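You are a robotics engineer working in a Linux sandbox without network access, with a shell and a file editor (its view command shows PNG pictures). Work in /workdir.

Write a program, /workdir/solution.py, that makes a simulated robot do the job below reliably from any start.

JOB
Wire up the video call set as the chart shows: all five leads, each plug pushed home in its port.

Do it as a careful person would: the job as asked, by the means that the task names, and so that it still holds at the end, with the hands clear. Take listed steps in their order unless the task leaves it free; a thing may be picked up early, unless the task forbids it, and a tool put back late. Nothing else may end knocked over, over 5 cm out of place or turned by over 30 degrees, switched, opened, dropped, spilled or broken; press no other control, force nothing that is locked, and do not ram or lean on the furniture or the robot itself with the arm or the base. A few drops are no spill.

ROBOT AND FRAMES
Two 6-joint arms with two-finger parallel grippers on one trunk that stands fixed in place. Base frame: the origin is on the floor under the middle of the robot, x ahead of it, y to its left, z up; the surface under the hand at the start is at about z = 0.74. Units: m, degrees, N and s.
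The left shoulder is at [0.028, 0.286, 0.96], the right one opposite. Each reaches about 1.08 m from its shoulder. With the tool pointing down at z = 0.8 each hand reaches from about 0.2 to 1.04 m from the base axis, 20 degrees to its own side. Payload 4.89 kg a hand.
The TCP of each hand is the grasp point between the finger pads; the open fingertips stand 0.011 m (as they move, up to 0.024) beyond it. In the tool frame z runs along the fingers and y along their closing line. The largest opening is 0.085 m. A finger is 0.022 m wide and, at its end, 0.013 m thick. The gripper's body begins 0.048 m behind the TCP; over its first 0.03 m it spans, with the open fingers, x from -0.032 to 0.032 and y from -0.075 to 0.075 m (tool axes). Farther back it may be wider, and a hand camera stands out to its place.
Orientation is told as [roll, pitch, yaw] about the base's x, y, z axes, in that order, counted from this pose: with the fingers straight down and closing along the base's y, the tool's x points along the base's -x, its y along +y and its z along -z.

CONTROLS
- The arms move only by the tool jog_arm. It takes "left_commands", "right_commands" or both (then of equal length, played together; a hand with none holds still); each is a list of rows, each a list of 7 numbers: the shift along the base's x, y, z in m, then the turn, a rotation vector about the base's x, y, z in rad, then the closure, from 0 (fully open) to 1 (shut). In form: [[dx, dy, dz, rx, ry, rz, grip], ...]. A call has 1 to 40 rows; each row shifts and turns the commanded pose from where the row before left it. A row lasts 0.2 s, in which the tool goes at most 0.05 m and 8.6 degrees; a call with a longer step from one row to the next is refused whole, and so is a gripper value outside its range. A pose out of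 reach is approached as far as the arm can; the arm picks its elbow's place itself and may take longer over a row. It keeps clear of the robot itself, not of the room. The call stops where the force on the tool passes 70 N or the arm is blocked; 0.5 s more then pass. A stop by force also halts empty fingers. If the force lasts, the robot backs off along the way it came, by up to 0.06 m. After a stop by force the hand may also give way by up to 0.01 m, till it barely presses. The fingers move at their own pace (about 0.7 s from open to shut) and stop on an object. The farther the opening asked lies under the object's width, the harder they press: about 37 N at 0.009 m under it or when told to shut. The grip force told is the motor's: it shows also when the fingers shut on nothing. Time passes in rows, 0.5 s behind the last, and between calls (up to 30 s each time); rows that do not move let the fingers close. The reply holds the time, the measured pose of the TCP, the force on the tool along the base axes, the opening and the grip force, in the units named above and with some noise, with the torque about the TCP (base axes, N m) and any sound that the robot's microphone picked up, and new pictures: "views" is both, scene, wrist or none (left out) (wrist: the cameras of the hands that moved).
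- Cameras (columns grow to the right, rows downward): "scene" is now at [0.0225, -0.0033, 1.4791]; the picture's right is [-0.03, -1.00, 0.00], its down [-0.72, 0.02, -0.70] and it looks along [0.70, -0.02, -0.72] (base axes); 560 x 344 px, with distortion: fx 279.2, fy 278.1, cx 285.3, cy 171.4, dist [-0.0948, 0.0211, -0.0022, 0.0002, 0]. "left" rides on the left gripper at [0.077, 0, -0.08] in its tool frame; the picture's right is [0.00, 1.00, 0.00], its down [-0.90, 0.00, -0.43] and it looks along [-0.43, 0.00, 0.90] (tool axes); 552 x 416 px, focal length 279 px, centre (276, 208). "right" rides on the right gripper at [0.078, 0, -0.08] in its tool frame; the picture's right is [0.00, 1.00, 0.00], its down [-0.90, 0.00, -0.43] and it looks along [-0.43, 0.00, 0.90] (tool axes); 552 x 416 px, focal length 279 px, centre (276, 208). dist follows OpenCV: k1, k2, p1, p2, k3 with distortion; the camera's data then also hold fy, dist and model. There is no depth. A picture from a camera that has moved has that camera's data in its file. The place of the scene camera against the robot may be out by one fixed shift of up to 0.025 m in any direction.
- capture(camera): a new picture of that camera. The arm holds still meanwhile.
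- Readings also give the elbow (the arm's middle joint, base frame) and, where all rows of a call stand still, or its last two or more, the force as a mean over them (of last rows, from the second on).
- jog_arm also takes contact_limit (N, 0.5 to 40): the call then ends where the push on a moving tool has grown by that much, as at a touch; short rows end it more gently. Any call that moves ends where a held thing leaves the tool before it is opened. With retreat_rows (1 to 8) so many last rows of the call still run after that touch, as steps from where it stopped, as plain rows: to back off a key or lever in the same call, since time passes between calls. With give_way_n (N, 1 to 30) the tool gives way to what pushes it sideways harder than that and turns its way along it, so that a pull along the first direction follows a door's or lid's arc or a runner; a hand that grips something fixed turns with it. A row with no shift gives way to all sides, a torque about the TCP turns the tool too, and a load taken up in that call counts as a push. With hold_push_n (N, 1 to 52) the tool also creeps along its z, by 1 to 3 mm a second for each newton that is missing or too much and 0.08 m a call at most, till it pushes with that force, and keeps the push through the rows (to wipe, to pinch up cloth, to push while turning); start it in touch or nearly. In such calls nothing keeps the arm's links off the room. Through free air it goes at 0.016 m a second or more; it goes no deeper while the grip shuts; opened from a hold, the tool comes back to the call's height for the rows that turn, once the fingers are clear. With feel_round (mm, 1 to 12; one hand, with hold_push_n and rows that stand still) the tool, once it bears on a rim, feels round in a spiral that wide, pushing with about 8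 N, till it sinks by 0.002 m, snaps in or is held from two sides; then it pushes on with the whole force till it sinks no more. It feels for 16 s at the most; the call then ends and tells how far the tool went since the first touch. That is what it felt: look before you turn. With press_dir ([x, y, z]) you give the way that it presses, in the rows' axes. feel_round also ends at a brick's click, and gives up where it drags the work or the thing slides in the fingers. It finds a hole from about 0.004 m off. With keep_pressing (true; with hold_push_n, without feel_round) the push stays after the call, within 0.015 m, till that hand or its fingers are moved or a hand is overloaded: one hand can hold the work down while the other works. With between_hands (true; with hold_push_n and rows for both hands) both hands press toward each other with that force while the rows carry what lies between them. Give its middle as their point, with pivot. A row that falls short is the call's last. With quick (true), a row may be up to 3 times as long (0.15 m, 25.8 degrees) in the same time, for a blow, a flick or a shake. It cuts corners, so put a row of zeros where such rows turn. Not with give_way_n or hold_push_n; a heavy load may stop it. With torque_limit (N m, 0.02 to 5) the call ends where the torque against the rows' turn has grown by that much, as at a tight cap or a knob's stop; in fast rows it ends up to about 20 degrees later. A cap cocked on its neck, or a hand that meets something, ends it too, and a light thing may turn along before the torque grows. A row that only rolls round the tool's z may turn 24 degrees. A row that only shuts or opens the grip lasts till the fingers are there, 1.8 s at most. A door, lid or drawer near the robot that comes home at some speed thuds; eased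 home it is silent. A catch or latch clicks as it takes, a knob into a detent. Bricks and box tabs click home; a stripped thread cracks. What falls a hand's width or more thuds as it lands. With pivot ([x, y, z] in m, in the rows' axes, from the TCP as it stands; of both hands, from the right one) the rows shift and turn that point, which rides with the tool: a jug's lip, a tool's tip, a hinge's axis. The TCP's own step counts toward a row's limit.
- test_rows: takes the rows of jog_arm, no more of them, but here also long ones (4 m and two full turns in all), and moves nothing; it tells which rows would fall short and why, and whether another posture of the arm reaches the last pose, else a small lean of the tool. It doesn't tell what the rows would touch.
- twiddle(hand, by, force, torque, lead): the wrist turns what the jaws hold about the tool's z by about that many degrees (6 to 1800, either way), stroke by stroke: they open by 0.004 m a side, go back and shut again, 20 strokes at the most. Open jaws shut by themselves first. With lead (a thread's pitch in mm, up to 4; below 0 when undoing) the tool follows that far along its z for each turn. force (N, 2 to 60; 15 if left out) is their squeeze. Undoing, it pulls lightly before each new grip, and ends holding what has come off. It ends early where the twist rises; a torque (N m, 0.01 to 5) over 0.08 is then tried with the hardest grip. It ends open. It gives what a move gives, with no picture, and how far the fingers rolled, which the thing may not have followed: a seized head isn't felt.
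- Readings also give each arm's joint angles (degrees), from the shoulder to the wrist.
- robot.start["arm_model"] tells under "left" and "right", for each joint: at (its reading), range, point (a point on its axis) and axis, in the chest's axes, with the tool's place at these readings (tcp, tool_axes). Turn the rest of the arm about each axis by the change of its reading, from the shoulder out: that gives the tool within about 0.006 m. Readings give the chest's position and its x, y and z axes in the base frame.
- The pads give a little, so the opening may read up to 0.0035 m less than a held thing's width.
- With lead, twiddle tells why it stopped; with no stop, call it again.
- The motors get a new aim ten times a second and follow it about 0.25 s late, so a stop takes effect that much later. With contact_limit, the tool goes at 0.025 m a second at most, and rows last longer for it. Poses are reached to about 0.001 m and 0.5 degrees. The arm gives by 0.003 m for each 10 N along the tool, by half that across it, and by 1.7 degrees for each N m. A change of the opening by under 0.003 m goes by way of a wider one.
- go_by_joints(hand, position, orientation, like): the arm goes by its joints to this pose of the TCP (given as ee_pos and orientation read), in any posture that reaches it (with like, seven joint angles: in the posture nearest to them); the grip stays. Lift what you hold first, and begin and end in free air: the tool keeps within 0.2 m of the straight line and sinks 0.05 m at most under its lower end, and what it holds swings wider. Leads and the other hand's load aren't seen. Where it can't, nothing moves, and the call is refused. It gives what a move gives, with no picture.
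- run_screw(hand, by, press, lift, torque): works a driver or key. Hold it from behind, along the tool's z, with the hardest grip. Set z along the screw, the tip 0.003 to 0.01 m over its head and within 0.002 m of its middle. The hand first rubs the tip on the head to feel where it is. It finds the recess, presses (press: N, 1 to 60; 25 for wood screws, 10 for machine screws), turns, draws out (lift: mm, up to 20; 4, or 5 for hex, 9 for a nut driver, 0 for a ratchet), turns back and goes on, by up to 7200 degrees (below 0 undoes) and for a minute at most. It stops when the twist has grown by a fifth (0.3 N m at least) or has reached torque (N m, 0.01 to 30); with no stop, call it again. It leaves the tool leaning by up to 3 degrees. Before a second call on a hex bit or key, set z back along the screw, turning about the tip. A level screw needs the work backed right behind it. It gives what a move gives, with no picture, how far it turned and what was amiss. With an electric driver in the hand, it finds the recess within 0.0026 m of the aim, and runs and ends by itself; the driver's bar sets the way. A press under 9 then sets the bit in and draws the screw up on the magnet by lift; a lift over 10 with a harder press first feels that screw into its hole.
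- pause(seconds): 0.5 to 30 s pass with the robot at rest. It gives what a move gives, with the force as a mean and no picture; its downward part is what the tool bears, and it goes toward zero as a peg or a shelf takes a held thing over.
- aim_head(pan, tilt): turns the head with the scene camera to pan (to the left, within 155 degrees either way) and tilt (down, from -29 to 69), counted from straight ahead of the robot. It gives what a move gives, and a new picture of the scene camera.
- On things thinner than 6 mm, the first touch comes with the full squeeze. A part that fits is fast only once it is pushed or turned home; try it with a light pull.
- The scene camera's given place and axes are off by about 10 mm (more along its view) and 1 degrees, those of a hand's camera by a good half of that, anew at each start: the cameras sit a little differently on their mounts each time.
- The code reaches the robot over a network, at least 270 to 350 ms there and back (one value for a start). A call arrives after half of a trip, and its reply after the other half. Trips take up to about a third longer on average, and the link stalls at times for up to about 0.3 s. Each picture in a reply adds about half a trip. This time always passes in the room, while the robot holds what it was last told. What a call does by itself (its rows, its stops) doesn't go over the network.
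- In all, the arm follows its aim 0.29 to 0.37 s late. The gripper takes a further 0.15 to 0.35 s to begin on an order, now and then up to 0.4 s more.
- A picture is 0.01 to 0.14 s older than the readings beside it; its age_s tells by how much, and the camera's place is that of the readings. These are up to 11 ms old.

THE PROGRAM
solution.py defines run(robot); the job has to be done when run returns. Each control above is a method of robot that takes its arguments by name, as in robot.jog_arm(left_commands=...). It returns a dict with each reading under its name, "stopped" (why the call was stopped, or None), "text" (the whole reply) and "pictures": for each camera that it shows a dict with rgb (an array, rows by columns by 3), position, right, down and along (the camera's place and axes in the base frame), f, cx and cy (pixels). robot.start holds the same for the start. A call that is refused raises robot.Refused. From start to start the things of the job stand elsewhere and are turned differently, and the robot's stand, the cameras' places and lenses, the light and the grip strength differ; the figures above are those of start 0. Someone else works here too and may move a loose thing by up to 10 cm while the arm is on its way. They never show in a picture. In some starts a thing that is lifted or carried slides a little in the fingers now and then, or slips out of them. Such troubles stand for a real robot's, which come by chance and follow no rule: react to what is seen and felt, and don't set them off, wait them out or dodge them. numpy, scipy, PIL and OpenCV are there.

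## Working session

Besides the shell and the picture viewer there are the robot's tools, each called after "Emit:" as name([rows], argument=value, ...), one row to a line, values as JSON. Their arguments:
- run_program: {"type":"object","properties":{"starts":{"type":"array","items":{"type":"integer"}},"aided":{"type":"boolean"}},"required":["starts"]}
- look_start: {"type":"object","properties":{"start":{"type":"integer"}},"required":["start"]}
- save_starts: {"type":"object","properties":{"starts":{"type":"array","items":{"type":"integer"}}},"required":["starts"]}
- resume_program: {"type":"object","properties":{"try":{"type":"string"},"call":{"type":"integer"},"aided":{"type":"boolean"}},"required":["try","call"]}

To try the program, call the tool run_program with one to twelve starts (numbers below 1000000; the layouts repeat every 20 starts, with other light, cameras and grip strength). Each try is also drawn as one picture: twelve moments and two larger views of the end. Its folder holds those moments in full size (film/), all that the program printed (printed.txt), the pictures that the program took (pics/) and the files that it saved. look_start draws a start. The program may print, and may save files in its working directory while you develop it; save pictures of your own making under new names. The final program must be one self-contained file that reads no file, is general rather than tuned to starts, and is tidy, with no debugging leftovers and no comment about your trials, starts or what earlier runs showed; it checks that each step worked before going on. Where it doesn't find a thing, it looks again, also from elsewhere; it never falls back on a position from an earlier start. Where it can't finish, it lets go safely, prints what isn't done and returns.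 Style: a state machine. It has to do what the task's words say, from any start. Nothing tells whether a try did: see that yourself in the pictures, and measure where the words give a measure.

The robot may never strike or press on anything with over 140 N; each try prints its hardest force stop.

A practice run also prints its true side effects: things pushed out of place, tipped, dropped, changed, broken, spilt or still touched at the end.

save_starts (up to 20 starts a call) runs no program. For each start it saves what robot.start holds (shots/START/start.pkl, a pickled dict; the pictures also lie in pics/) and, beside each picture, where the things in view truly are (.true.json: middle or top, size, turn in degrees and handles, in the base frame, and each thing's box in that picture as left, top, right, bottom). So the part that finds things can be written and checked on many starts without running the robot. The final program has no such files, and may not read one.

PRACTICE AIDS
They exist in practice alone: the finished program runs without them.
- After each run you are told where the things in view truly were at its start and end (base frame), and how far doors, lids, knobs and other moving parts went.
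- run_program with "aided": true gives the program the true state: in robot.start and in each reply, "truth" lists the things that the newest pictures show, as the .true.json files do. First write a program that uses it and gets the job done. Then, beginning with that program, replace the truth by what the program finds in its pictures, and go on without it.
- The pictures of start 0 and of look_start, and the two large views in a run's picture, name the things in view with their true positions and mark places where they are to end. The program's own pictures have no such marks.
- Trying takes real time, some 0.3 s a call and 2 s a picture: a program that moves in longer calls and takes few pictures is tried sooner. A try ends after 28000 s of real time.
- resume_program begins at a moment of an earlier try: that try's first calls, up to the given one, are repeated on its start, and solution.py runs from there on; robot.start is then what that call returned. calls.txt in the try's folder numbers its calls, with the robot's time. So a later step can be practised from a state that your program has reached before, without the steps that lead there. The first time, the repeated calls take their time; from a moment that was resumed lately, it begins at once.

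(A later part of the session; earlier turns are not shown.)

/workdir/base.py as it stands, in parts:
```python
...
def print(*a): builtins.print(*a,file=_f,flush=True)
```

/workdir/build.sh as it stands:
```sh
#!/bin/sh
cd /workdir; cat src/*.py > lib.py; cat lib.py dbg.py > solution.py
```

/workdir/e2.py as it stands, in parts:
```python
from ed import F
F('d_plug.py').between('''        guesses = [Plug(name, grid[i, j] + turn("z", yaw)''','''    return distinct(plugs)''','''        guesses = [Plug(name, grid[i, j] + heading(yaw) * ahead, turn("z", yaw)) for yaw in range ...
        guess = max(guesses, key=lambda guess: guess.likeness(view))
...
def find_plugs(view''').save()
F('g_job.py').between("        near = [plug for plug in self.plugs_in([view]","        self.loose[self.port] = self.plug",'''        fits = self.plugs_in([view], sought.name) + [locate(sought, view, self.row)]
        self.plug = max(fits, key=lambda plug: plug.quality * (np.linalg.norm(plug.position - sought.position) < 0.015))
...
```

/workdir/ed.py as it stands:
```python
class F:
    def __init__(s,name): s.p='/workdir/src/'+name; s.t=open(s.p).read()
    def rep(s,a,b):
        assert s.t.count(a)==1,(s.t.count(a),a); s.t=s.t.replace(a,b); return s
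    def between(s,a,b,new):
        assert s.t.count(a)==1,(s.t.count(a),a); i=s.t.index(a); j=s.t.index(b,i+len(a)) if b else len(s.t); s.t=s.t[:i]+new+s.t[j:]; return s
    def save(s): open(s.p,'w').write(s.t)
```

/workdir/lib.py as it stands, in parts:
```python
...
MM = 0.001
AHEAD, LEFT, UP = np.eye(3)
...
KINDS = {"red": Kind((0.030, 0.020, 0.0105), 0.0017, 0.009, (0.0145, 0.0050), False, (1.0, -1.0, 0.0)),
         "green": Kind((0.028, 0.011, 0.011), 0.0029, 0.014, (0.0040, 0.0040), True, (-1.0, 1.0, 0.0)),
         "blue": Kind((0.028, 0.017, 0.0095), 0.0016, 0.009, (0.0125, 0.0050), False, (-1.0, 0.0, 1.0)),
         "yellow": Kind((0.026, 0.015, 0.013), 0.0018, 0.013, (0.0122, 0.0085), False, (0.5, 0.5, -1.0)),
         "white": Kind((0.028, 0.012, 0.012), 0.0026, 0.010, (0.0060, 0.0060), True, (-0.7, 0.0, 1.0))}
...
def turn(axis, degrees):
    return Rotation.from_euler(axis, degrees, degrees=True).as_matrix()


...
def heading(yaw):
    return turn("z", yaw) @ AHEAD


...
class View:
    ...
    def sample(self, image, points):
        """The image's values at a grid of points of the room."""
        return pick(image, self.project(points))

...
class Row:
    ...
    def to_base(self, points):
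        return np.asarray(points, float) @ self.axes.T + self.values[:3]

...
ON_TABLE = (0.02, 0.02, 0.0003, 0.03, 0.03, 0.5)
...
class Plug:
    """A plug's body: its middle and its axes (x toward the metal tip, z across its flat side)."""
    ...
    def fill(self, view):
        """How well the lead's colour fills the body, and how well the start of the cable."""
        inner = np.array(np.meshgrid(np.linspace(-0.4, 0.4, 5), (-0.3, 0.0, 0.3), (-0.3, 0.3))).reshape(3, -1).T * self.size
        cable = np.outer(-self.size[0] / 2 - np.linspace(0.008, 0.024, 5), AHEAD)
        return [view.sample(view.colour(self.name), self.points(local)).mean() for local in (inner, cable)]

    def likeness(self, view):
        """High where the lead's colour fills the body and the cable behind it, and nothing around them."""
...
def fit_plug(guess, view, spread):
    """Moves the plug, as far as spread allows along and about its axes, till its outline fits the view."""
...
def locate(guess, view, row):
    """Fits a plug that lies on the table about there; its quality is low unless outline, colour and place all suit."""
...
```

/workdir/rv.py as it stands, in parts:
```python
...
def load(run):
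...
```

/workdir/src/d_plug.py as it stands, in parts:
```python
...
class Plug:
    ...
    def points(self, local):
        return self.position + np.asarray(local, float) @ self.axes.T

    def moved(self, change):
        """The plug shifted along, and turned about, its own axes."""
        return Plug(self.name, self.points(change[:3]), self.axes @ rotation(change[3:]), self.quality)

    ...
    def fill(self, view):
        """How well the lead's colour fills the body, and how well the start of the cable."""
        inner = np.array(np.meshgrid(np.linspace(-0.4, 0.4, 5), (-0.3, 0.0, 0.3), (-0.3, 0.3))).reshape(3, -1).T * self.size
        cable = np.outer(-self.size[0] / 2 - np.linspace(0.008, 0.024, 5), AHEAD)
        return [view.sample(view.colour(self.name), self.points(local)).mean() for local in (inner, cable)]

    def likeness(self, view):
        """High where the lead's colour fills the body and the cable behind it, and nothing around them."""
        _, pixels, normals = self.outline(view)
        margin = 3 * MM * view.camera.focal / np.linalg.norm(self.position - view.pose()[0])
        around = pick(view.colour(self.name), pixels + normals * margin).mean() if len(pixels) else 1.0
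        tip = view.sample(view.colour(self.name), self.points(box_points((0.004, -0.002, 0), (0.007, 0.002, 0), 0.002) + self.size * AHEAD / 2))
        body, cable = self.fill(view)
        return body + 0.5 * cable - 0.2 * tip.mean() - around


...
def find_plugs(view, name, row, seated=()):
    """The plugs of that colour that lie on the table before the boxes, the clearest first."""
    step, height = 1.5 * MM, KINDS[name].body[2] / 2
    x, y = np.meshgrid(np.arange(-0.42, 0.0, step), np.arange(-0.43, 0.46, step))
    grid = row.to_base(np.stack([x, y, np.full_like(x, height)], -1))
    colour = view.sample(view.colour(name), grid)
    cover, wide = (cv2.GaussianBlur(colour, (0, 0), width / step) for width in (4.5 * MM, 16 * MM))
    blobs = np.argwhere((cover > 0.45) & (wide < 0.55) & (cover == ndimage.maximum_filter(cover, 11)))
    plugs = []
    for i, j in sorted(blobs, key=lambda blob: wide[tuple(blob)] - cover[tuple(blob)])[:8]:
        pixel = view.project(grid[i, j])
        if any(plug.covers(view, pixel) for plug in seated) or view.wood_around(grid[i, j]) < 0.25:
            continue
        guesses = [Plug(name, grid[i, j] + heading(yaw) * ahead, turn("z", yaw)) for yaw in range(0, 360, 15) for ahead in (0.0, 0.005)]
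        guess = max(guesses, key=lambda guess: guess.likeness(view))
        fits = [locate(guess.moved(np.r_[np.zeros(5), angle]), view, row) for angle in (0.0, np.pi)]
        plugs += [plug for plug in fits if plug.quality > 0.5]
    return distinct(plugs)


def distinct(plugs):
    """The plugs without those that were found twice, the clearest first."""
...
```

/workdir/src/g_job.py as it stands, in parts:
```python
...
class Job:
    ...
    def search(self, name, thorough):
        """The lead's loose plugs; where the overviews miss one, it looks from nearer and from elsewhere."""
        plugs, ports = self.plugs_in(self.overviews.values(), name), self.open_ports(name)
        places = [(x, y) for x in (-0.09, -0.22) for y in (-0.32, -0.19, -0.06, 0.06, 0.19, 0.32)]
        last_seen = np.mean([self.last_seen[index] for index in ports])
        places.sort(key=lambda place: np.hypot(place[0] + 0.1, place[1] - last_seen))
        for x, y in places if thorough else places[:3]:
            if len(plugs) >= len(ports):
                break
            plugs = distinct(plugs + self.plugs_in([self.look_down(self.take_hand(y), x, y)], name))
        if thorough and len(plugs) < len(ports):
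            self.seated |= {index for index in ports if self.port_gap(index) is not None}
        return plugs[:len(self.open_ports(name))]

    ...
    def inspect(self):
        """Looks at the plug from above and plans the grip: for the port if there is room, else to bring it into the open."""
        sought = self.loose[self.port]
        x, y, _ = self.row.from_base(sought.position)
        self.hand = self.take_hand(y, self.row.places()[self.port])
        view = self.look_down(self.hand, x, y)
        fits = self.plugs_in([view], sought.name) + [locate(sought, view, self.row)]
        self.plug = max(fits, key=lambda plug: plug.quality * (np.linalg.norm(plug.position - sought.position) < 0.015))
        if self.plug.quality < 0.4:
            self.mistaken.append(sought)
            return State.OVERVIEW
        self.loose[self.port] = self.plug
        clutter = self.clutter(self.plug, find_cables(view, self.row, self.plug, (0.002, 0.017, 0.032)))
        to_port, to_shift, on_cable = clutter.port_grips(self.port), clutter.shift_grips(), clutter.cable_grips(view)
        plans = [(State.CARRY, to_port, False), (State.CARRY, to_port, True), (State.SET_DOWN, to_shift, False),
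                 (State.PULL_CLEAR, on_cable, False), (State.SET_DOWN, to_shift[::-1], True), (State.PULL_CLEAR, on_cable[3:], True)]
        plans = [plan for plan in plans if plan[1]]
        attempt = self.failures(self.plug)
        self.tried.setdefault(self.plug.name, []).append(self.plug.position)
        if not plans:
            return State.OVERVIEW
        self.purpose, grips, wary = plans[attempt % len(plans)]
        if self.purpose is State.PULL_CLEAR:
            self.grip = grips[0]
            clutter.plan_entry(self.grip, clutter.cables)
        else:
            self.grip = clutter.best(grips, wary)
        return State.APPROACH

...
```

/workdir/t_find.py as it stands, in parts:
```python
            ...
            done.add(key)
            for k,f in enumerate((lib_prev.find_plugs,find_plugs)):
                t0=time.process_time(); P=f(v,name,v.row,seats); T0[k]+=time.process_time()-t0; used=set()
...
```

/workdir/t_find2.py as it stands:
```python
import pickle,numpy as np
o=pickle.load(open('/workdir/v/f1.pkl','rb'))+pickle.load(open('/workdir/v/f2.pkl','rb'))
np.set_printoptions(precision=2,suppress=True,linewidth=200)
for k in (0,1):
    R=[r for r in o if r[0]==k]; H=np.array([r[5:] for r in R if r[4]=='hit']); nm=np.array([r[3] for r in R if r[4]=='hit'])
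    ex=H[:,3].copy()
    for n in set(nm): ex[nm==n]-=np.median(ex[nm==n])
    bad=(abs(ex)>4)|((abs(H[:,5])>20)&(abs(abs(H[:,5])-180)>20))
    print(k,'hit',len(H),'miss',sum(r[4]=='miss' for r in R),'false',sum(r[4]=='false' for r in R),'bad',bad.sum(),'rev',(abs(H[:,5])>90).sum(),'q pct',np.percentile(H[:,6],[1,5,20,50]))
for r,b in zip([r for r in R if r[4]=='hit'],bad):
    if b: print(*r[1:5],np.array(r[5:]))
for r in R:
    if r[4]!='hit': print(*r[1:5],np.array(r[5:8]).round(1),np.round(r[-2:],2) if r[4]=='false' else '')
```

View /workdir/v/a.png

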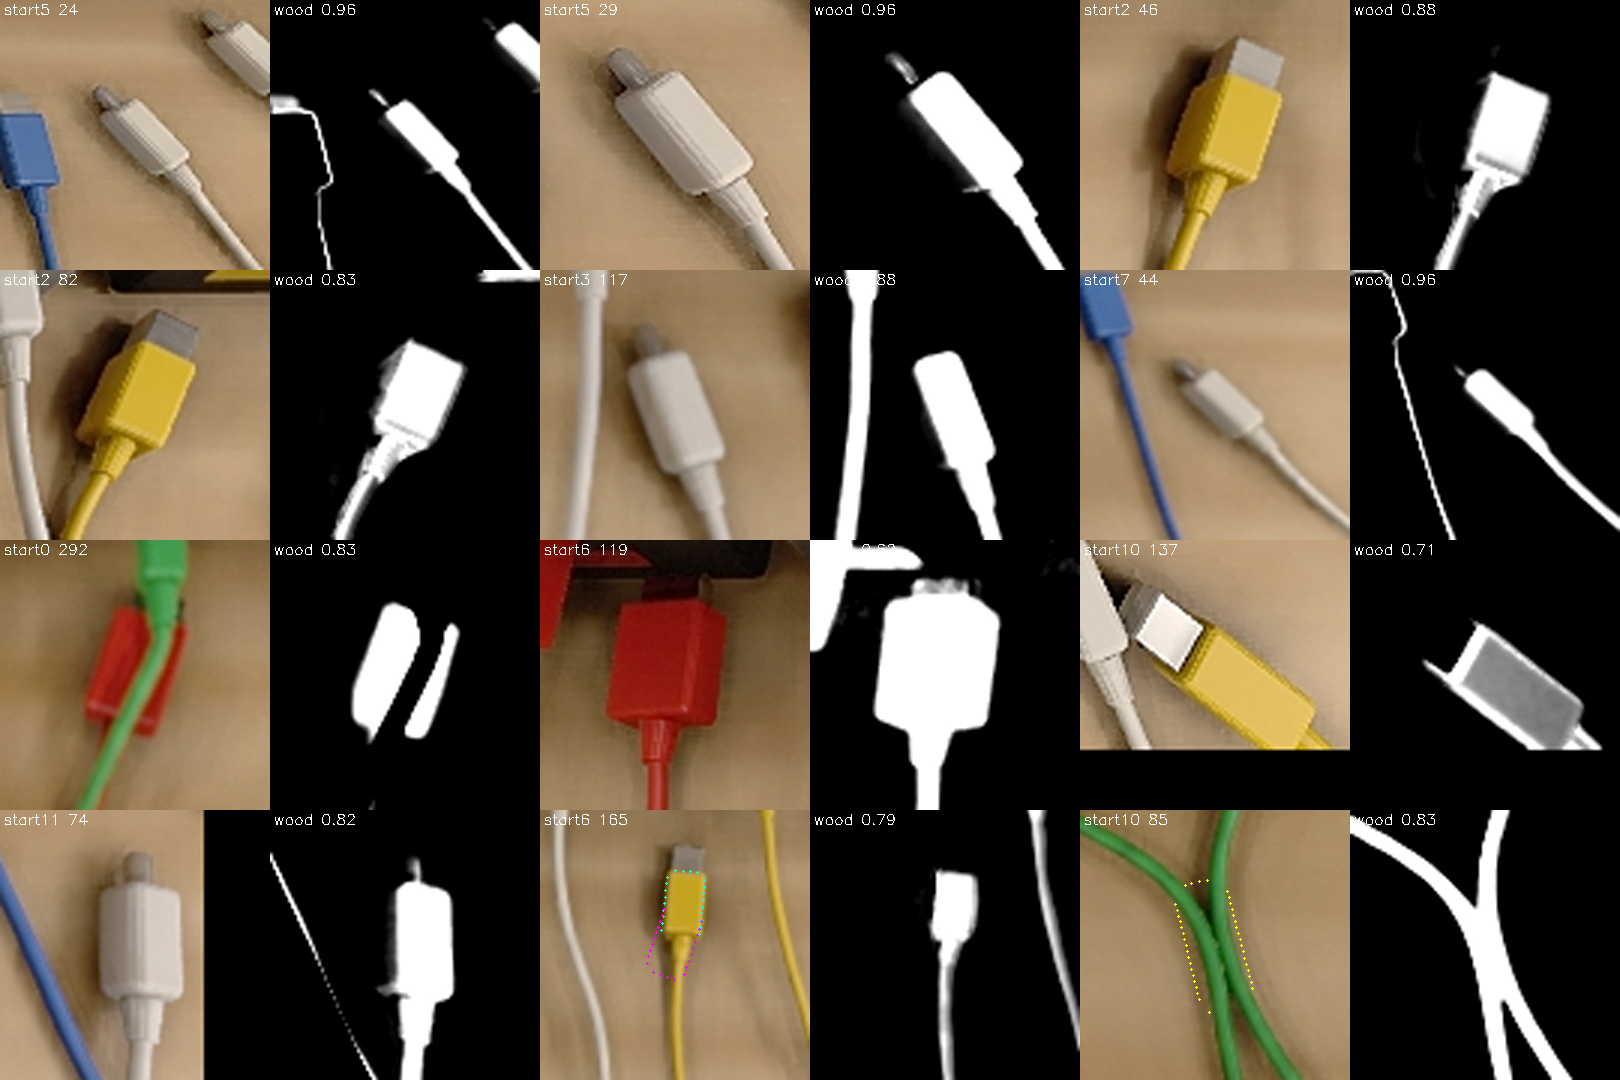

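```bash
cd /workdir && cat > t_o.py <<'E'
from rv import *
for run,n,name,X,Y in (('016_start5',24,'white',-75.8,-64.3),('016_start5',29,'white',-75.8,-64.3),('014_start2',46,'yellow',-60.4,-258.4),('014_start2',82,'yellow',-30.4,-205.4),('014_start3',117,'white',-56.5,-187.8),('016_start7',44,'white',-76.1,-55.5),('016_start6',119,'red',-25.3,224.6),('016_start11',74,'white',-137,-39)):
    view=load(run)(n); row=view.row; c=row.to_base([X*1e-3,Y*1e-3,0.005])
    step, height = 1.5 * MM, KINDS[name].body[2] / 2
    x, y = np.meshgrid(np.arange(-0.42, 0.0, step), np.arange(-0.43, 0.46, step))
    grid = row.to_base(np.stack([x, y, np.full_like(x, height)], -1))
    colour = view.sample(view.colour(name), grid)
    cover, wide = (cv2.GaussianBlur(colour, (0, 0), width / step) for width in (4.5 * MM, 16 * MM))
    blobs = np.argwhere((cover > 0.45) & (wide < 0.55) & (cover == ndimage.maximum_filter(cover, 11)))
    blobs=sorted(blobs, key=lambda blob: wide[tuple(blob)] - cover[tuple(blob)])
    print(run,n,name,len(blobs))
    for k,(i,j) in enumerate(blobs):
        if np.linalg.norm(grid[i,j]-c)<0.015:
            guesses = [Plug(name, grid[i, j] + heading(yaw) * ahead, turn("z", yaw)) for yaw in range(0, 360, 15) for ahead in (0.0, 0.005)]
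            guess = max(guesses, key=lambda guess: guess.likeness(view))
            p=fit_plug(guess,view,ON_TABLE); q=locate(guess,view,row)
            print('  blob',k,(grid[i,j]-c)*1e3,'guess',round(guess.yaw),round(guess.likeness(view),2),'fit',(p.position-c)*1e3,round(p.yaw),round(p.quality,2),round(p.likeness(view),2),np.round(p.fill(view),2),'loc',(q.position-c)*1e3,round(q.quality,2))
E
python3 t_o.py
```

```text
016_start5 24 white 10
  blob 1 [-0.7 -5.7  1. ] guess 30 0.84 fit [-1.4 -6.8  1. ] 9 0.28 0.73 [0.8 0. ] loc [10.   0.2  1. ] 0.24
016_start5 29 white 2
  blob 0 [ 0.8 -4.2  1. ] guess 30 0.82 fit [ 0.2 -4.5  1. ] 14 0.3 0.76 [0.8 0. ] loc [ 7.5 -1.2  1. ] 0.26
014_start2 46 yellow 2
  blob 1 [ 0.4 -5.1  1.5] guess -30 1.09 fit [-1.1 -2.7  1.5] -27 0.3 0.94 [0.8 0.2] loc [-1.1 -2.7  1.5] 0.46
014_start2 82 yellow 1
  blob 0 [ 1.9 -2.6  1.5] guess -30 1.06 fit [-0.6 -2.1  1.5] -31 0.33 0.97 [0.9 0.2] loc [ 2.2 -3.8  1.5] 0.47
014_start3 117 white 3
  blob 0 [-2.  -2.2  1. ] guess 15 1.07 fit [-1.5 -4.5  1. ] 15 0.49 0.8 [0.8 0. ] loc [-1.5 -4.5  1. ] 0.5
016_start7 44 white 1
  blob 0 [ 1.1 -5.5  1. ] guess 30 1.33 fit [ 1.8 -8.8  1. ] 39 0.6 0.66 [0.8 0. ] loc [ 1.8 -8.8  1. ] 0.36
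016_start6 119 red 2
016_start11 74 white 2
  blob 0 [ 0.5 -4.   1. ] guess -15 1.28 fit [-0.6 -6.1  1. ] -11 0.56 0.73 [0.8 0. ] loc [-0.6 -6.1  1. ] 0.43
```

```bash
cd /workdir && cat > e3.py <<'E'
from ed import F
F('d_plug.py').between('''        fits = [locate(guess.moved''','''    return distinct(plugs)''','''        fits = [locate(guess.moved(np.r_[np.zeros(5), angle]), view, row) for angle in (0.0, np.pi)]
        plugs.append(max(fits, key=lambda plug: plug.quality))
''').rep("    return distinct(plugs)\n","    return distinct([plug for plug in plugs if plug.quality > 0.55])\n").rep("(wide < 0.55)","(wide < 0.7)") \
.between("        cable = np.outer(-self.size[0] / 2 - np.linspace(0.008","    def likeness",'''        cable = np.outer(-self.size[0] / 2 - np.linspace(0.008, 0.024, 5), AHEAD) + np.outer((-3, 0, 3), LEFT * MM)[:, None]
        body, cable = (view.sample(view.colour(self.name), self.points(local)) for local in (inner, cable))
        return body.mean(), np.max(cable * [[0.8], [1.0], [0.8]], axis=0).mean()

''').save()
F('g_job.py').rep("if self.plug.quality < 0.4:","if self.plug.quality < 0.45:").save()
E
python3 e3.py && ./build.sh && sed -i 's/for k,f in enumerate((lib_prev.find_plugs,find_plugs)):/for k,f in ((1,find_plugs),):/' t_find.py && sed -i 's/for k in (0,1):/for k in (1,):/' t_find2.py && (python3 t_find.py v/f1.pkl 014_start0 014_start1 014_start2 014_start3 016_start4 016_start5 & python3 t_find.py v/f2.pkl 016_start6 016_start7 016_start8 016_start9 016_start10 016_start11; wait); python3 t_find2.py | head -90
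```

```text
[0, 96.19986194500007]
[0, 115.06774929700002]
1 hit 722 miss 24 false 4 bad 12 rev 7 q pct [0.6  0.75 0.94 1.02]
start5 173 green hit [  0.11 -34.64 249.85  -9.53  -2.13  -9.87   0.59]
start5 235 green hit [  0.11 -33.63 247.85  -7.45  -0.1   -0.85   0.85]
start5 250 green hit [  0.11 -34.65 255.85  -9.61  -0.1    4.63   0.76]
start5 394 white hit [  0.23 -94.97  -8.31  -5.37  -2.26  -1.69   0.94]
start6 84 blue hit [   0.24 -139.31   -8.35    5.65    0.86   -2.78    0.79]
start6 119 red hit [  0.11 -25.29 224.64   8.91   1.24   0.38   0.74]
start6 167 blue hit [   0.23 -139.31   -8.35    4.47    1.16   -2.57    0.82]
start10 137 white hit [   0.11 -164.14 -142.72    8.32   -1.64    1.94    0.71]
start11 24 green hit [   0.24 -173.2    45.06   -2.45    0.56 -154.48    1.03]
start11 26 green hit [   0.23 -173.2    45.06   -2.75    0.42 -154.48    1.01]
start11 74 green hit [   0.11 -173.2    45.06   -2.1     0.23 -153.79    1.01]
start11 107 green hit [   0.23 -165.2    43.04   -7.63   -0.26    0.59    0.96]
start0 286 red miss [  0.2 -40.1 165.1] 
start0 292 red miss [  0.1 -40.1 165.1] 
start2 46 yellow miss [   0.1  -60.4 -258.4] 
start2 82 yellow miss [   0.1  -30.4 -205.4] 
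start4 24 green false [   0.2 -144.6   94.5] [133.97   0.64]
start5 24 white miss [  0.2 -75.8 -64.3] 
start5 24 white miss [   0.2  -43.7 -115.2] 
start5 29 white miss [  0.1 -75.8 -64.3] 
start5 134 white miss [  0.2 -13.9 -18.1] 
start5 169 green miss [  0.2 -34.6 249.9] 
start5 244 green miss [  0.2 -34.7 255.9] 
start5 244 green false [  0.2 -48.5 250.5] [15.03  0.73]
start5 264 white miss [  0.2 -15.9 -20.1] 
start5 373 white miss [  0.2 -15.9 -20.1] 
start6 41 red miss [  0.2 -62.3 235.6] 
start6 84 red miss [  0.2 -25.3 224.6] 
start6 167 red miss [  0.2 -25.3 224.6] 
start6 259 red miss [  0.2 -25.3 224.6] 
start6 261 red miss [  0.1 -25.3 224.6] 
start6 286 red miss [  0.2 -35.3 232.6] 
start7 24 white miss [  0.2 -79.1 -52.5] 
start7 24 white miss [   0.2  -81.1 -112.5] 
start7 44 white miss [  0.2 -76.1 -55.5] 
start10 24 green false [   0.2 -115.1  203.2] [16.33  0.63]
start10 46 white miss [   0.1 -164.1 -142.7] 
start10 81 green false [   0.2 -113.9  202.9] [14.63  0.6 ]
start10 137 yellow miss [   0.1 -183.3 -173.6] 
start11 24 white miss [   0.2 -137.4  -39. ] 
```

```bash
cd /workdir && python3 - <<'E'
from ed import F
F('g_job.py').rep("        places = [(x, y) for x in (-0.09, -0.22) for y in (-0.32, -0.19, -0.06, 0.06, 0.19, 0.32)]\n",
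"        places = [(x, y + 0.04 * (self.rounds % 3 - 1)) for x in (-0.09, -0.22) for y in np.linspace(-0.31, 0.31, 6)]\n").save()
E
./build.sh && python3 -c "import solution" && sed -n '/def overview/,/def approach/p' src/g_job.py
```

```text
    def overview(self):
        """Checks that the seated plugs are still in, finds the loose ones and picks the next."""
        self.rounds += 1
        if self.rounds > MAX_ROUNDS or self.row is None:
            return State.FINISH
        for hand in sorted(self.hands, key=lambda hand: hand is not self.hand):
            self.travel(hand, (-0.10, 0.19 * hand.side, 0.235), -5.0)
            self.overviews[hand] = hand.look()
        for index in sorted(self.seated):
            in_view = max(min(seat(self.row, index).fill(view)) for view in self.overviews.values())
            if in_view < 0.3 and self.port_gap(index) is None:
                self.seated.remove(index)
        if len(self.seated) == len(PORTS):
            return State.FINAL_CHECK
        loose = self.loose = self.find_loose(False) or self.find_loose(True)
        if not loose:
            self.rounds, self.mistaken = self.rounds + 5, []
            return State.OVERVIEW
        costs = order_costs(self.row, loose, self.seated)
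        self.port = min(loose, key=lambda index: costs[index] + 0.3 * self.failures(loose[index])
                        + 0.7 * (not self.clutter(loose[index]).port_grips(index)))
        return State.INSPECT

    def inspect(self):
        """Looks at the plug from above and plans the grip: for the port if there is room, else to bring it into the open."""
        sought = self.loose[self.port]
        x, y, _ = self.row.from_base(sought.position)
        self.hand = self.take_hand(y, self.row.places()[self.port])
        view = self.look_down(self.hand, x, y)
        fits = self.plugs_in([view], sought.name) + [locate(sought, view, self.row)]
        self.plug = max(fits, key=lambda plug: plug.quality * (np.linalg.norm(plug.position - sought.position) < 0.015))
        if self.plug.quality < 0.45:
            self.mistaken.append(sought)
            return State.OVERVIEW
        self.loose[self.port] = self.plug
        clutter = self.clutter(self.plug, find_cables(view, self.row, self.plug, (0.002, 0.017, 0.032)))
        to_port, to_shift, on_cable = clutter.port_grips(self.port), clutter.shift_grips(), clutter.cable_grips(view)
        plans = [(State.CARRY, to_port, False), (State.CARRY, to_port, True), (State.SET_DOWN, to_shift, False),
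                 (State.PULL_CLEAR, on_cable, False), (State.SET_DOWN, to_shift[::-1], True), (State.PULL_CLEAR, on_cable[3:], True)]
        plans = [plan for plan in plans if plan[1]]
        attempt = self.failures(self.plug)
        self.tried.setdefault(self.plug.name, []).append(self.plug.position)
        if not plans:
            return State.OVERVIEW
        self.purpose, grips, wary = plans[attempt % len(plans)]
        if self.purpose is State.PULL_CLEAR:
            self.grip = grips[0]
            clutter.plan_entry(self.grip, clutter.cables)
        else:
            self.grip = clutter.best(grips, wary)
        return State.APPROACH

    def approach(self):
```

Emit:
run_program(starts=[12,13,14,15,16,17,18,19], aided=true)

```text
start 12: the program ran to its end; ended at 575 s after 252 calls; force stops 0; side effects: none; picture: runs/017_start12/film.png
truly, at the start (base frame, m): green lead middle [0.55, 0.355, 0.743]; green plug middle [0.684, 0.345, 0.745], turned -107.0 degrees; green plug middle [0.667, 0.288, 0.745], turned -107.0 degrees; red lead middle [0.472, 0.387, 0.742]; red plug middle [0.603, 0.402, 0.745], turned -97.0 degrees; red plug middle [0.596, 0.342, 0.745], turned -97.0 degrees; blue lead middle [0.539, 0.019, 0.743]; blue plug middle [0.627, 0.116, 0.745], turned -56.0 degrees; blue plug middle [0.663, 0.068, 0.745], turned -58.0 degrees; yellow lead middle [0.437, -0.247, 0.742]; yellow plug middle [0.542, -0.163, 0.746], turned -64.0 degrees; yellow plug middle [0.568, -0.217, 0.746], turned -64.0 degrees; white lead middle [0.531, -0.065, 0.743]; white plug middle [0.656, -0.02, 0.746], turned -82.0 degrees; white plug middle [0.662, -0.079, 0.746], turned -86.0 degrees; power supply middle [0.52, 0.55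, 0.781], turned 0.0 degrees
truly, at the end (base frame, m): green lead middle [0.579, 0.312, 0.755]; green plug middle [0.703, 0.242, 0.77], turned -90.0 degrees; red lead middle [0.574, 0.252, 0.755]; red plug middle [0.699, 0.326, 0.77], turned -90.0 degrees; red plug middle [0.699, 0.182, 0.77], turned -90.0 degrees; blue lead middle [0.597, 0.024, 0.756]; blue plug middle [0.7, 0.122, 0.77], turned -90.0 degrees; blue plug middle [0.7, 0.042, 0.77], turned -90.0 degrees; yellow lead middle [0.576, -0.098, 0.754]; yellow plug middle [0.704, -0.018, 0.77], turned -90.0 degrees; yellow plug middle [0.704, -0.158, 0.77], turned -90.0 degrees; white lead middle [0.579, -0.123, 0.755]; white plug middle [0.701, -0.078, 0.77], turned -90.0 degrees; white plug middle [0.701, -0.218, 0.77], turned -90.0 degrees; power supply middle [0.52, 0.55, 0.781], turned 0.0 degrees; blue drive middle [0.61, -0.39, 0.748], turned -94.0 degrees
All five leads are plugged in.

start 13: the program ran to its end; ended at 1051 s after 478 calls; force stops 0; side effects: none; picture: runs/017_start13/film.png
truly, at the start (base frame, m): green lead middle [0.612, 0.016, 0.742]; green plug middle [0.709, 0.11, 0.745], turned -59.0 degrees; green plug middle [0.74, 0.058, 0.745], turned -59.0 degrees; red lead middle [0.636, 0.215, 0.742]; red plug middle [0.769, 0.217, 0.745], turned -102.0 degrees; red plug middle [0.756, 0.158, 0.745], turned -102.0 degrees; blue lead middle [0.558, -0.109, 0.743]; blue plug middle [0.652, -0.014, 0.745], turned -57.0 degrees; blue plug middle [0.68, -0.061, 0.746], turned -56.0 degrees; yellow lead middle [0.661, -0.299, 0.742]; yellow plug middle [0.789, -0.34, 0.746], turned -120.0 degrees; yellow plug middle [0.759, -0.391, 0.746], turned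 -120.0 degrees; white lead middle [0.654, -0.122, 0.743]; white plug middle [0.773, -0.067, 0.746], turned -76.0 degrees; white plug middle [0.787, -0.124, 0.746], turned -78.0 degrees; power supply middle [0.62, 0.4, 0.781], turned 0.0 degrees
truly, at the end (base frame, m): green lead middle [0.679, 0.155, 0.755]; green plug middle [0.803, 0.092, 0.77], turned -90.0 degrees; red lead middle [0.676, 0.122, 0.754]; red plug middle [0.799, 0.176, 0.77], turned -90.0 degrees; red plug middle [0.799, 0.032, 0.77], turned -90.0 degrees; blue lead middle [0.703, -0.127, 0.756]; blue plug middle [0.8, -0.028, 0.77], turned -90.0 degrees; blue plug middle [0.801, -0.108, 0.77], turned -90.0 degrees; yellow lead middle [0.69, -0.264, 0.756]; yellow plug middle [0.803, -0.167, 0.77], turned -91.0 degrees; yellow plug middle [0.804, -0.307, 0.77], turned -90.0 degrees; white lead middle [0.72, -0.245, 0.762]; white plug middle [0.8, -0.227, 0.77], turned -93.0 degrees; white plug middle [0.801, -0.367, 0.77], turned -91.0 degrees; power supply middle [0.62, 0.4, 0.781], turned 0.0 degrees; blue drive middle [0.71, -0.54, 0.748], turned -94.0 degrees
truly, parts that move: green mailer left inner wall turns from 90 (shut) to 0 (open) degrees: 0 at the start, 0 to 0 on the way, 0 at the end
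All five leads are plugged in.

start 14: the program ran to its end; ended at 1835 s after 992 calls; force stops 0; side effects: none; picture: runs/017_start14/film.png
truly, at the start (base frame, m): green lead middle [0.48, 0.177, 0.743]; green plug middle [0.614, 0.176, 0.745], turned -101.0 degrees; green plug middle [0.602, 0.118, 0.745], turned -105.0 degrees; red lead middle [0.489, 0.279, 0.743]; red plug middle [0.595, 0.358, 0.745], turned -66.0 degrees; red plug middle [0.619, 0.303, 0.745], turned -66.0 degrees; blue lead middle [0.449, 0.023, 0.742]; blue plug middle [0.574, 0.066, 0.745], turned -84.0 degrees; blue plug middle [0.58, 0.006, 0.745], turned -84.0 degrees; yellow lead middle [0.521, -0.186, 0.743]; yellow plug middle [0.647, -0.18, 0.747], turned -100.0 degrees; yellow plug middle [0.652, -0.24, 0.746], turned -100.0 degrees; white lead middle [0.533, -0.131, 0.743]; white plug middle [0.636, -0.041, 0.746], turned -57.0 degrees; white plug middle [0.659, -0.1, 0.746], turned -60.0 degrees; power supply middle [0.52, 0.5, 0.781], turned 0.0 degrees
truly, at the end (base frame, m): green lead middle [0.582, 0.258, 0.757]; red lead middle [0.587, 0.262, 0.754]; red plug middle [0.674, 0.191, 0.745], turned -91.0 degrees; red plug middle [0.699, 0.276, 0.77], turned -90.0 degrees; blue lead middle [0.573, 0.027, 0.754]; blue plug middle [0.7, 0.072, 0.77], turned -90.0 degrees; blue plug middle [0.701, -0.008, 0.77], turned -90.0 degrees; yellow lead middle [0.592, -0.175, 0.754]; yellow plug middle [0.703, -0.068, 0.77], turned -90.0 degrees; yellow plug middle [0.703, -0.208, 0.77], turned -89.0 degrees; white lead middle [0.6, -0.154, 0.759]; white plug middle [0.701, -0.128, 0.77], turned -90.0 degrees; white plug middle [0.701, -0.268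, 0.77], turned -91.0 degrees; power supply middle [0.52, 0.5, 0.781], turned 0.0 degrees; blue drive middle [0.61, -0.44, 0.748], turned -94.0 degrees; orange drive middle [0.46, -0.44, 0.748], turned -87.0 degrees
Not done (ports counted from the left): port 4 has no red plug

start 15: the program ran to its end; ended at 611 s after 269 calls; force stops 0; side effects: none; picture: runs/017_start15/film.png
truly, at the start (base frame, m): green lead middle [0.649, 0.171, 0.742]; green plug middle [0.783, 0.156, 0.745], turned -110.0 degrees; green plug middle [0.762, 0.099, 0.745], turned -110.0 degrees; red lead middle [0.656, 0.27, 0.742]; red plug middle [0.79, 0.276, 0.745], turned -95.0 degrees; red plug middle [0.775, 0.219, 0.745], turned -106.0 degrees; blue lead middle [0.559, -0.08, 0.742]; blue plug middle [0.685, -0.039, 0.745], turned -85.0 degrees; blue plug middle [0.691, -0.099, 0.745], turned -85.0 degrees; yellow lead middle [0.579, -0.367, 0.742]; yellow plug middle [0.707, -0.323, 0.746], turned -84.0 degrees; yellow plug middle [0.713, -0.383, 0.746], turned -84.0 degrees; white lead middle [0.616, -0.25, 0.742]; white plug middle [0.728, -0.179, 0.746], turned -71.0 degrees; white plug middle [0.748, -0.236, 0.746], turned -71.0 degrees; power supply middle [0.62, 0.4, 0.781], turned 0.0 degrees
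truly, at the end (base frame, m): green lead middle [0.678, 0.158, 0.754]; green plug middle [0.803, 0.092, 0.77], turned -90.0 degrees; red lead middle [0.676, 0.121, 0.753]; red plug middle [0.799, 0.176, 0.77], turned -90.0 degrees; red plug middle [0.799, 0.032, 0.77], turned -90.0 degrees; blue lead middle [0.673, -0.073, 0.754]; blue plug middle [0.801, -0.028, 0.77], turned -90.0 degrees; blue plug middle [0.801, -0.107, 0.77], turned -90.0 degrees; yellow lead middle [0.677, -0.256, 0.753]; yellow plug middle [0.804, -0.167, 0.77], turned -90.0 degrees; yellow plug middle [0.803, -0.308, 0.77], turned -89.0 degrees; white lead middle [0.677, -0.279, 0.754]; white plug middle [0.801, -0.228, 0.77], turned -90.0 degrees; white plug middle [0.801, -0.368, 0.77], turned -90.0 degrees; power supply middle [0.62, 0.4, 0.781], turned 0.0 degrees; blue drive middle [0.71, -0.54, 0.748], turned -94.0 degrees
All five leads are plugged in.

start 16: the program ran to its end; ended at 554 s after 235 calls; force stops 0; side effects: none; picture: runs/017_start16/film.png
truly, at the start (base frame, m): green lead middle [0.584, 0.125, 0.742]; green plug middle [0.694, 0.203, 0.745], turned -67.0 degrees; green plug middle [0.717, 0.148, 0.745], turned -67.0 degrees; red lead middle [0.468, 0.193, 0.742]; red plug middle [0.574, 0.273, 0.745], turned -66.0 degrees; red plug middle [0.598, 0.218, 0.745], turned -66.0 degrees; blue lead middle [0.606, -0.014, 0.742]; blue plug middle [0.738, 0.003, 0.745], turned -96.0 degrees; blue plug middle [0.732, -0.057, 0.745], turned -96.0 degrees; yellow lead middle [0.429, -0.31, 0.741]; yellow plug middle [0.521, -0.213, 0.746], turned -56.0 degrees; yellow plug middle [0.555, -0.263, 0.746], turned -56.0 degrees; white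 lead middle [0.565, -0.14, 0.742]; white plug middle [0.696, -0.159, 0.746], turned -111.0 degrees; white plug middle [0.674, -0.215, 0.746], turned -111.0 degrees; power supply middle [0.57, 0.45, 0.781], turned 0.0 degrees
truly, at the end (base frame, m): green lead middle [0.626, 0.227, 0.755]; green plug middle [0.753, 0.308, 0.77], turned -90.0 degrees; green plug middle [0.753, 0.142, 0.77], turned -90.0 degrees; red lead middle [0.624, 0.155, 0.754]; red plug middle [0.749, 0.226, 0.771], turned -90.0 degrees; red plug middle [0.749, 0.082, 0.77], turned -90.0 degrees; blue lead middle [0.623, -0.013, 0.754]; blue plug middle [0.751, 0.022, 0.77], turned -90.0 degrees; blue plug middle [0.751, -0.058, 0.77], turned -90.0 degrees; yellow lead middle [0.626, -0.197, 0.753]; yellow plug middle [0.754, -0.118, 0.77], turned -90.0 degrees; yellow plug middle [0.754, -0.258, 0.77], turned -90.0 degrees; white lead middle [0.624, -0.245, 0.754]; white plug middle [0.751, -0.178, 0.77], turned -90.0 degrees; white plug middle [0.751, -0.318, 0.77], turned -90.0 degrees; power supply middle [0.57, 0.45, 0.781], turned 0.0 degrees
All five leads are plugged in.

start 17: the program ran to its end; ended at 1281 s after 673 calls; force stops 0; side effects: none; picture: runs/017_start17/film.png
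truly, at the start (base frame, m): green lead middle [0.538, 0.208, 0.744]; green plug middle [0.665, 0.245, 0.745], turned -85.0 degrees; green plug middle [0.669, 0.185, 0.745], turned -86.0 degrees; red lead middle [0.411, 0.244, 0.742]; red plug middle [0.543, 0.238, 0.745], turned -106.0 degrees; red plug middle [0.527, 0.18, 0.745], turned -106.0 degrees; blue lead middle [0.513, 0.108, 0.742]; blue plug middle [0.645, 0.103, 0.745], turned -105.0 degrees; blue plug middle [0.629, 0.045, 0.745], turned -105.0 degrees; yellow lead middle [0.525, -0.219, 0.742]; yellow plug middle [0.65, -0.167, 0.746], turned -80.0 degrees; yellow plug middle [0.66, -0.226, 0.746], turned -80.0 degrees; white lead middle [0.453, 0.0, 0.742]; white plug middle [0.584, -0.017, 0.746], turned -110.0 degrees; white plug middle [0.563, -0.073, 0.746], turned -110.0 degrees; power supply middle [0.52, 0.5, 0.781], turned 0.0 degrees
truly, at the end (base frame, m): green lead middle [0.573, 0.251, 0.75]; green plug middle [0.703, 0.358, 0.77], turned -90.0 degrees; green plug middle [0.684, 0.121, 0.745], turned -109.0 degrees; red lead middle [0.575, 0.208, 0.752]; red plug middle [0.699, 0.276, 0.77], turned -90.0 degrees; red plug middle [0.699, 0.132, 0.771], turned -90.0 degrees; blue lead middle [0.573, 0.027, 0.754]; blue plug middle [0.701, 0.072, 0.77], turned -90.0 degrees; blue plug middle [0.7, -0.008, 0.77], turned -90.0 degrees; yellow lead middle [0.58, -0.162, 0.753]; yellow plug middle [0.704, -0.068, 0.77], turned -90.0 degrees; yellow plug middle [0.704, -0.208, 0.77], turned -90.0 degrees; white lead middle [0.575, -0.19, 0.754]; white plug middle [0.701, -0.128, 0.77], turned -90.0 degrees; white plug middle [0.701, -0.268, 0.77], turned -90.0 degrees; power supply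 middle [0.52, 0.5, 0.781], turned 0.0 degrees
Not done (ports counted from the left): port 3 has no green plug

start 18: the program ran to its end; ended at 788 s after 370 calls; force stops 0; side effects: none; picture: runs/017_start18/film.png
truly, at the start (base frame, m): green lead middle [0.556, 0.08, 0.742]; green plug middle [0.685, 0.116, 0.745], turned -87.0 degrees; green plug middle [0.688, 0.059, 0.745], turned -87.0 degrees; red lead middle [0.588, 0.202, 0.742]; red plug middle [0.72, 0.212, 0.745], turned -99.0 degrees; red plug middle [0.711, 0.153, 0.745], turned -99.0 degrees; blue lead middle [0.598, 0.014, 0.744]; blue plug middle [0.721, -0.038, 0.745], turned -122.0 degrees; blue plug middle [0.684, -0.085, 0.745], turned -124.0 degrees; yellow lead middle [0.534, -0.334, 0.742]; yellow plug middle [0.657, -0.279, 0.746], turned -79.0 degrees; yellow plug middle [0.669, -0.338, 0.746], turned -79.0 degrees; white lead middle [0.624, -0.234, 0.742]; white plug middle [0.734, -0.161, 0.746], turned -69.0 degrees; white plug middle [0.755, -0.217, 0.746], turned -69.0 degrees; power supply middle [0.62, 0.4, 0.781], turned 0.0 degrees
truly, at the end (base frame, m): green lead middle [0.68, 0.158, 0.756]; green plug middle [0.803, 0.258, 0.77], turned -90.0 degrees; green plug middle [0.803, 0.092, 0.77], turned -90.0 degrees; red lead middle [0.677, 0.12, 0.754]; red plug middle [0.799, 0.176, 0.77], turned -90.0 degrees; red plug middle [0.799, 0.032, 0.77], turned -90.0 degrees; blue lead middle [0.673, -0.063, 0.754]; blue plug middle [0.801, -0.028, 0.77], turned -90.0 degrees; blue plug middle [0.801, -0.107, 0.77], turned -90.0 degrees; yellow lead middle [0.677, -0.254, 0.753]; yellow plug middle [0.804, -0.168, 0.77], turned -90.0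 degrees; yellow plug middle [0.803, -0.308, 0.769], turned -90.0 degrees; white lead middle [0.677, -0.279, 0.754]; white plug middle [0.801, -0.228, 0.77], turned -90.0 degrees; white plug middle [0.801, -0.368, 0.77], turned -90.0 degrees; power supply middle [0.62, 0.4, 0.781], turned 0.0 degrees
All five leads are plugged in.

start 19: the program ran to its end; ended at 1807 s after 914 calls; force stops 0; side effects: none; picture: runs/017_start19/film.png
truly, at the start (base frame, m): green lead middle [0.576, 0.069, 0.742]; green plug middle [0.705, 0.107, 0.745], turned -86.0 degrees; green plug middle [0.709, 0.047, 0.745], turned -86.0 degrees; red lead middle [0.556, 0.191, 0.742]; red plug middle [0.678, 0.243, 0.745], turned -80.0 degrees; red plug middle [0.689, 0.184, 0.745], turned -80.0 degrees; blue lead middle [0.499, -0.091, 0.742]; blue plug middle [0.609, -0.015, 0.745], turned -68.0 degrees; blue plug middle [0.631, -0.071, 0.745], turned -68.0 degrees; yellow lead middle [0.536, -0.252, 0.742]; yellow plug middle [0.663, -0.296, 0.746], turned -117.0 degrees; yellow plug middle [0.631, -0.346, 0.746], turned -122.0 degrees; white lead middle [0.46, -0.198, 0.743]; white plug middle [0.589, -0.142, 0.746], turned -75.0 degrees; white plug middle [0.581, -0.192, 0.747], turned -72.0 degrees; power supply middle [0.57, 0.4, 0.781], turned 0.0 degrees
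truly, at the end (base frame, m): green lead middle [0.632, 0.182, 0.754]; red lead middle [0.62, 0.17, 0.748]; red plug middle [0.749, 0.176, 0.77], turned -90.0 degrees; red plug middle [0.736, 0.098, 0.745], turned -107.0 degrees; blue lead middle [0.623, -0.073, 0.754]; blue plug middle [0.75, -0.028, 0.77], turned -90.0 degrees; blue plug middle [0.751, -0.108, 0.77], turned -90.0 degrees; yellow lead middle [0.626, -0.246, 0.752]; yellow plug middle [0.754, -0.168, 0.77], turned -90.0 degrees; yellow plug middle [0.753, -0.308, 0.77], turned -90.0 degrees; white lead middle [0.627, -0.279, 0.757]; white plug middle [0.751, -0.228, 0.77], turned -90.0 degrees; white plug middle [0.75, -0.367, 0.77], turned -92.0 degrees; power supply middle [0.57, 0.4, 0.781], turned 0.0 degrees; blue drive middle [0.66, -0.54, 0.748], turned -94.0 degrees; orange drive middle [0.51, -0.54, 0.748], turned -87.0 degrees
Not done (ports counted from the left): port 4 has no red plug
```

```bash
cd /workdir && for s in 12 13 15 16 18; do python3 sum.py 017_start$s; done | cut -c1-260
```

```text
== 017_start12 [714.9 81.1 740.7 -0. ] (cpu 14.4)
  ok: 8 9 7 5 4 3s 6 2 0
  #189 p1 r[-68 347] y52 q1.04 try 1 PULL_CLEAR tilt 0 yaw 48 shift -35 clr 0.0 entry [-16. 16.] 
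      #195 [-89 318 23] F [-0.9 0.3 0.5] w12.2 r 5 LIM | grasp #195-197>PULL_CLEAR w3.1 g25 | pull_clear #198-203
  ok: 1s
      final_check #229-250>FINISH | 10 gaps 
== 017_start13 [814.6 -67.4 740.1 0.1] (cpu 14.1)
  ok: 7 6
  #63 p8 y[-58 -322] y-30 q1.05 try 1 CARRY tilt 15 yaw -30 shift -2  
      grasp #68-69>CARRY w14.8 g30 | #70 [-64 -319 95] F [-0.6 -0.4 0.9] w0.0 r 8 LEFT | carry #70-70>SET_DOWN w0.0 g25 | set_down #71-72
  ok: 8 0 2
  #130 p3 r[-58 225] y-12 q0.95 try 1 CARRY tilt 15 yaw -12 shift -2  
      grasp #136-137>CARRY w19.9 g31 | #138 [-65 225 66] F [0.6 -1.2 0.2] w0.4 r 5 LEFT | carry #138-138>SET_DOWN w0.4 g25 | set_down #139-140
  #145 p3 r[-57 225] y-11 q1.01 try 2 CARRY tilt 8 yaw -11 shift -2 clr 4.5 entry [0. -24.] 
      #153 [-61 227 35] F [-0.2 -0.4 0.8] w28.4 r 3 LIM | grasp #153-155 w28.4 g0
  ok: 4
  #178 p3 r[-56 234] y-9 q1.05 try 3 SET_DOWN tilt 0 yaw -9 shift -0  
      grasp #184-185>SET_DOWN w20.1 g30 | #188 [-81 204 25] F [0.2 -0.3 0.7] w20.1 r 13 LIM | set_down #186-192
  ok: 3 1
  #232 p9 w[-28 -59] y27 q1.03 try 1 PULL_CLEAR tilt 0 yaw 27 shift -64 clr 0.0 entry [-4. 20.] 
      grasp #239-240>PULL_CLEAR w2.5 g30 | pull_clear #241-246
  ok: 9
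  #269 p5 b[-37 -95] y41 q0.76 try 1 PULL_CLEAR tilt 0 yaw 33 shift -44 clr 0.0 entry [-8. 20.] 
      grasp #276-277>PULL_CLEAR w2.4 g30 | pull_clear #278-283
  #288 p5 b[-40 -135] y7 q0.99 try 1 PULL_CLEAR tilt 0 yaw 3 shift -64 clr 0.0 entry [0. 16.] 
      #295 [-104 -140 25] F [-0.3 -0.3 1.4] w12.3 r 5 LIM | grasp #295-300 w12.0 g0 | overview #301-309 seated 012346789
  #310 p5 b[-40 -161] y2 q0.77 try 1 PULL_CLEAR tilt 0 yaw -6 shift -69 clr 0.0 entry [0. 16.] 
      #316 [-110. -159 23] F [-1.3 0.4 0.3] w11.6 r 4 LIM | grasp #316-321 w11.8 g0
  #326 p5 b[-40 -175] y8 q1.02 try 2 PULL_CLEAR tilt 0 yaw 12 shift -34 clr 0.0 entry [8. -12.] 
      #333 [-73 -180 27] F [1.1 0.5 1.8] w12.1 r 4 LIM | grasp #333-335 w12.4 g0
  #340 p5 b[-40 -176] y2 q1.05 try 3 PULL_CLEAR tilt 0 yaw 2 shift -44 clr 0.0 entry [8. -16.] 
      #347 [-82 -177 28] F [1.9 -0.5 1.9] w12.3 r 5 LIM | grasp #347-349 w12.3 g0
  #354 p5 b[-41 -176] y-0 q1.01 try 4 PULL_CLEAR tilt 0 yaw -12 shift -79 clr 0.0 entry [0. 16.] 
      #361 [-119 -169 29] F [0.6 0.9 2.5] w12.2 r 3 LIM | grasp #361-363 w12.2 g0
  #368 p5 b[-43 -175] y10 q1.02 try 5 PULL_CLEAR tilt 0 yaw 10 shift -34 clr 0.0 entry [8. -12.] 
      grasp #375-376>PULL_CLEAR w2.9 g29 | #378 [-82 -175 27] F [1. 0. 0.] w2.9 r 12 LIM | pull_clear #377-381
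  #386 p5 b[-47 -177] y7 q1.02 try 6 PULL_CLEAR tilt 0 yaw -9 shift -78 clr 0.0 entry [0. 16.] 
      #393 [-124 -181 27] F [-0.2 0.4 2.3] w12.0 r 4 LIM | grasp #393-395 w12.7 g0
  #400 p5 b[-67 -177] y15 q0.94 try 1 CARRY tilt 8 yaw 15 shift -5 clr 4.2 entry [8. -20.] 
      #408 [-76 -178 32. ] F [1.6 0.5 0.7] w25.3 r 4 LIM | grasp #408-410 w25.7 g0
  #415 p5 b[-58 -172] y8 q1.03 try 7 SET_DOWN tilt 0 yaw 8 shift -18 clr 4.5 entry [-8. -20.] 
      grasp #423-426>SET_DOWN w17.2 g32 | #427 [-81 -195 66] F [0.4 -0.1 -0.1] w0.2 r 5 LEFT | set_down #427-432
  ok: 5
      final_check #455-476>FINISH | 10 gaps 7:1.3
== 017_start15 [814.4 -67.3 740.2 -0.1] (cpu 14.8)
  ok: 8f 9 7 5 2 4 3 1
  #169 p0 g[-34 223] y-10 q1.05 try 1 PULL_CLEAR tilt 0 yaw -6 shift -54 clr 0.0 entry [0. -16.] 
      grasp #175-176>PULL_CLEAR w2.9 g31 | pull_clear #177-182
  ok: 0
  #206 p6 y[-57 -235] y-18 q0.73 try 1 SET_DOWN tilt 0 yaw -18 shift -18 clr 4.5 entry [-4. 20.] 
      grasp #214-217>SET_DOWN w14.9 g32 | set_down #218-223
  ok: 6
      final_check #246-267>FINISH | 10 gaps 
== 017_start16 [764.3 -18.4 740. 0. ] (cpu 14.2)
  ok: 8 9 4 7 5 3 0 1sef 2 6se
      final_check #212-233>FINISH | 10 gaps 
== 017_start18 [814.6 -67.8 739. 0.1] (cpu 14.7)
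  ok: 0 2 8 9 7 4 5
      overview #150-157 seated 0245789
  ok: 3
  #177 p1 r[-90 280] y2 q0.80 try 1 CARRY tilt 15 yaw 2 shift -2 clr 4.5 entry [0. -24.] 
      #184 [-98 279 34] F [0.8 1.3 -0.2] w28.2 r 4 LIM | grasp #184-186 w28.2 g0
  #191 p1 r[-74 296] y23 q0.84 try 1 CARRY tilt 15 yaw 24 shift -2 clr 4.5 entry [12. -20.] 
      #198 [-81. 292. 37] F [0.7 -0.1 2.3] w28.0 r 3 LIM | grasp #198-200 w28.0 g0 | overview #201-210 seated 02345789
  #211 p1 r[-76 302] y26 q0.87 try 2 CARRY tilt 15 yaw 26 shift -2 clr 4.5 entry [12. -20.] 
      #218 [-83 299 38] F [1.5 0.3 0.5] w28.4 r 3 LIM | grasp #218-220 w28.4 g0
  ok: 6se
  #250 p1 r[-79 312] y31 q0.46 try 3 SET_DOWN tilt 0 yaw 31 shift 0 clr 4.5 entry [12. -20.] 
      #254 [-72 301. 35] F [-1.3 -0.8 2.8] w2.4 r 5 LIM | approach #252-255 | overview #256-265 seated 023456789
  #266 p1 r[-80 317] y32 q0.80 try 3 SET_DOWN tilt 0 yaw 32 shift 0 clr 4.5 entry [16. -16.] 
      #273 [-78 316 36] F [0. -0.9 1.1] w28.0 r 3 LIM | grasp #273-275 w28.0 g0 | overview #276-283 seated 023456789
  #284 p1 r[-74 329] y32 q0.85 try 3 SET_DOWN tilt 0 yaw 32 shift -6 clr 4.5 entry [-16. 16.] 
      #288 [-89 334 36] F [0.9 -0.5 2.7] w3.1 r 4 LIM | approach #286-289
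  #294 p1 r[-71 328] y32 q0.74 try 4 PULL_CLEAR tilt 0 yaw 32 shift -35 clr 0.0 entry [16. -12.] 
      #300 [-100 310 25] F [1.5 -0.5 0.5] w11.8 r 5 LIM | grasp #300-302>PULL_CLEAR w3.2 g30 | pull_clear #303-308
  #313 p1 r[-73 288] y20 q0.90 try 3 SET_DOWN tilt 0 yaw 21 shift 0  
      grasp #318-319>SET_DOWN w19.9 g30 | set_down #320-325
  ok: 1
      final_check #347-368>FINISH | 10 gaps 
```

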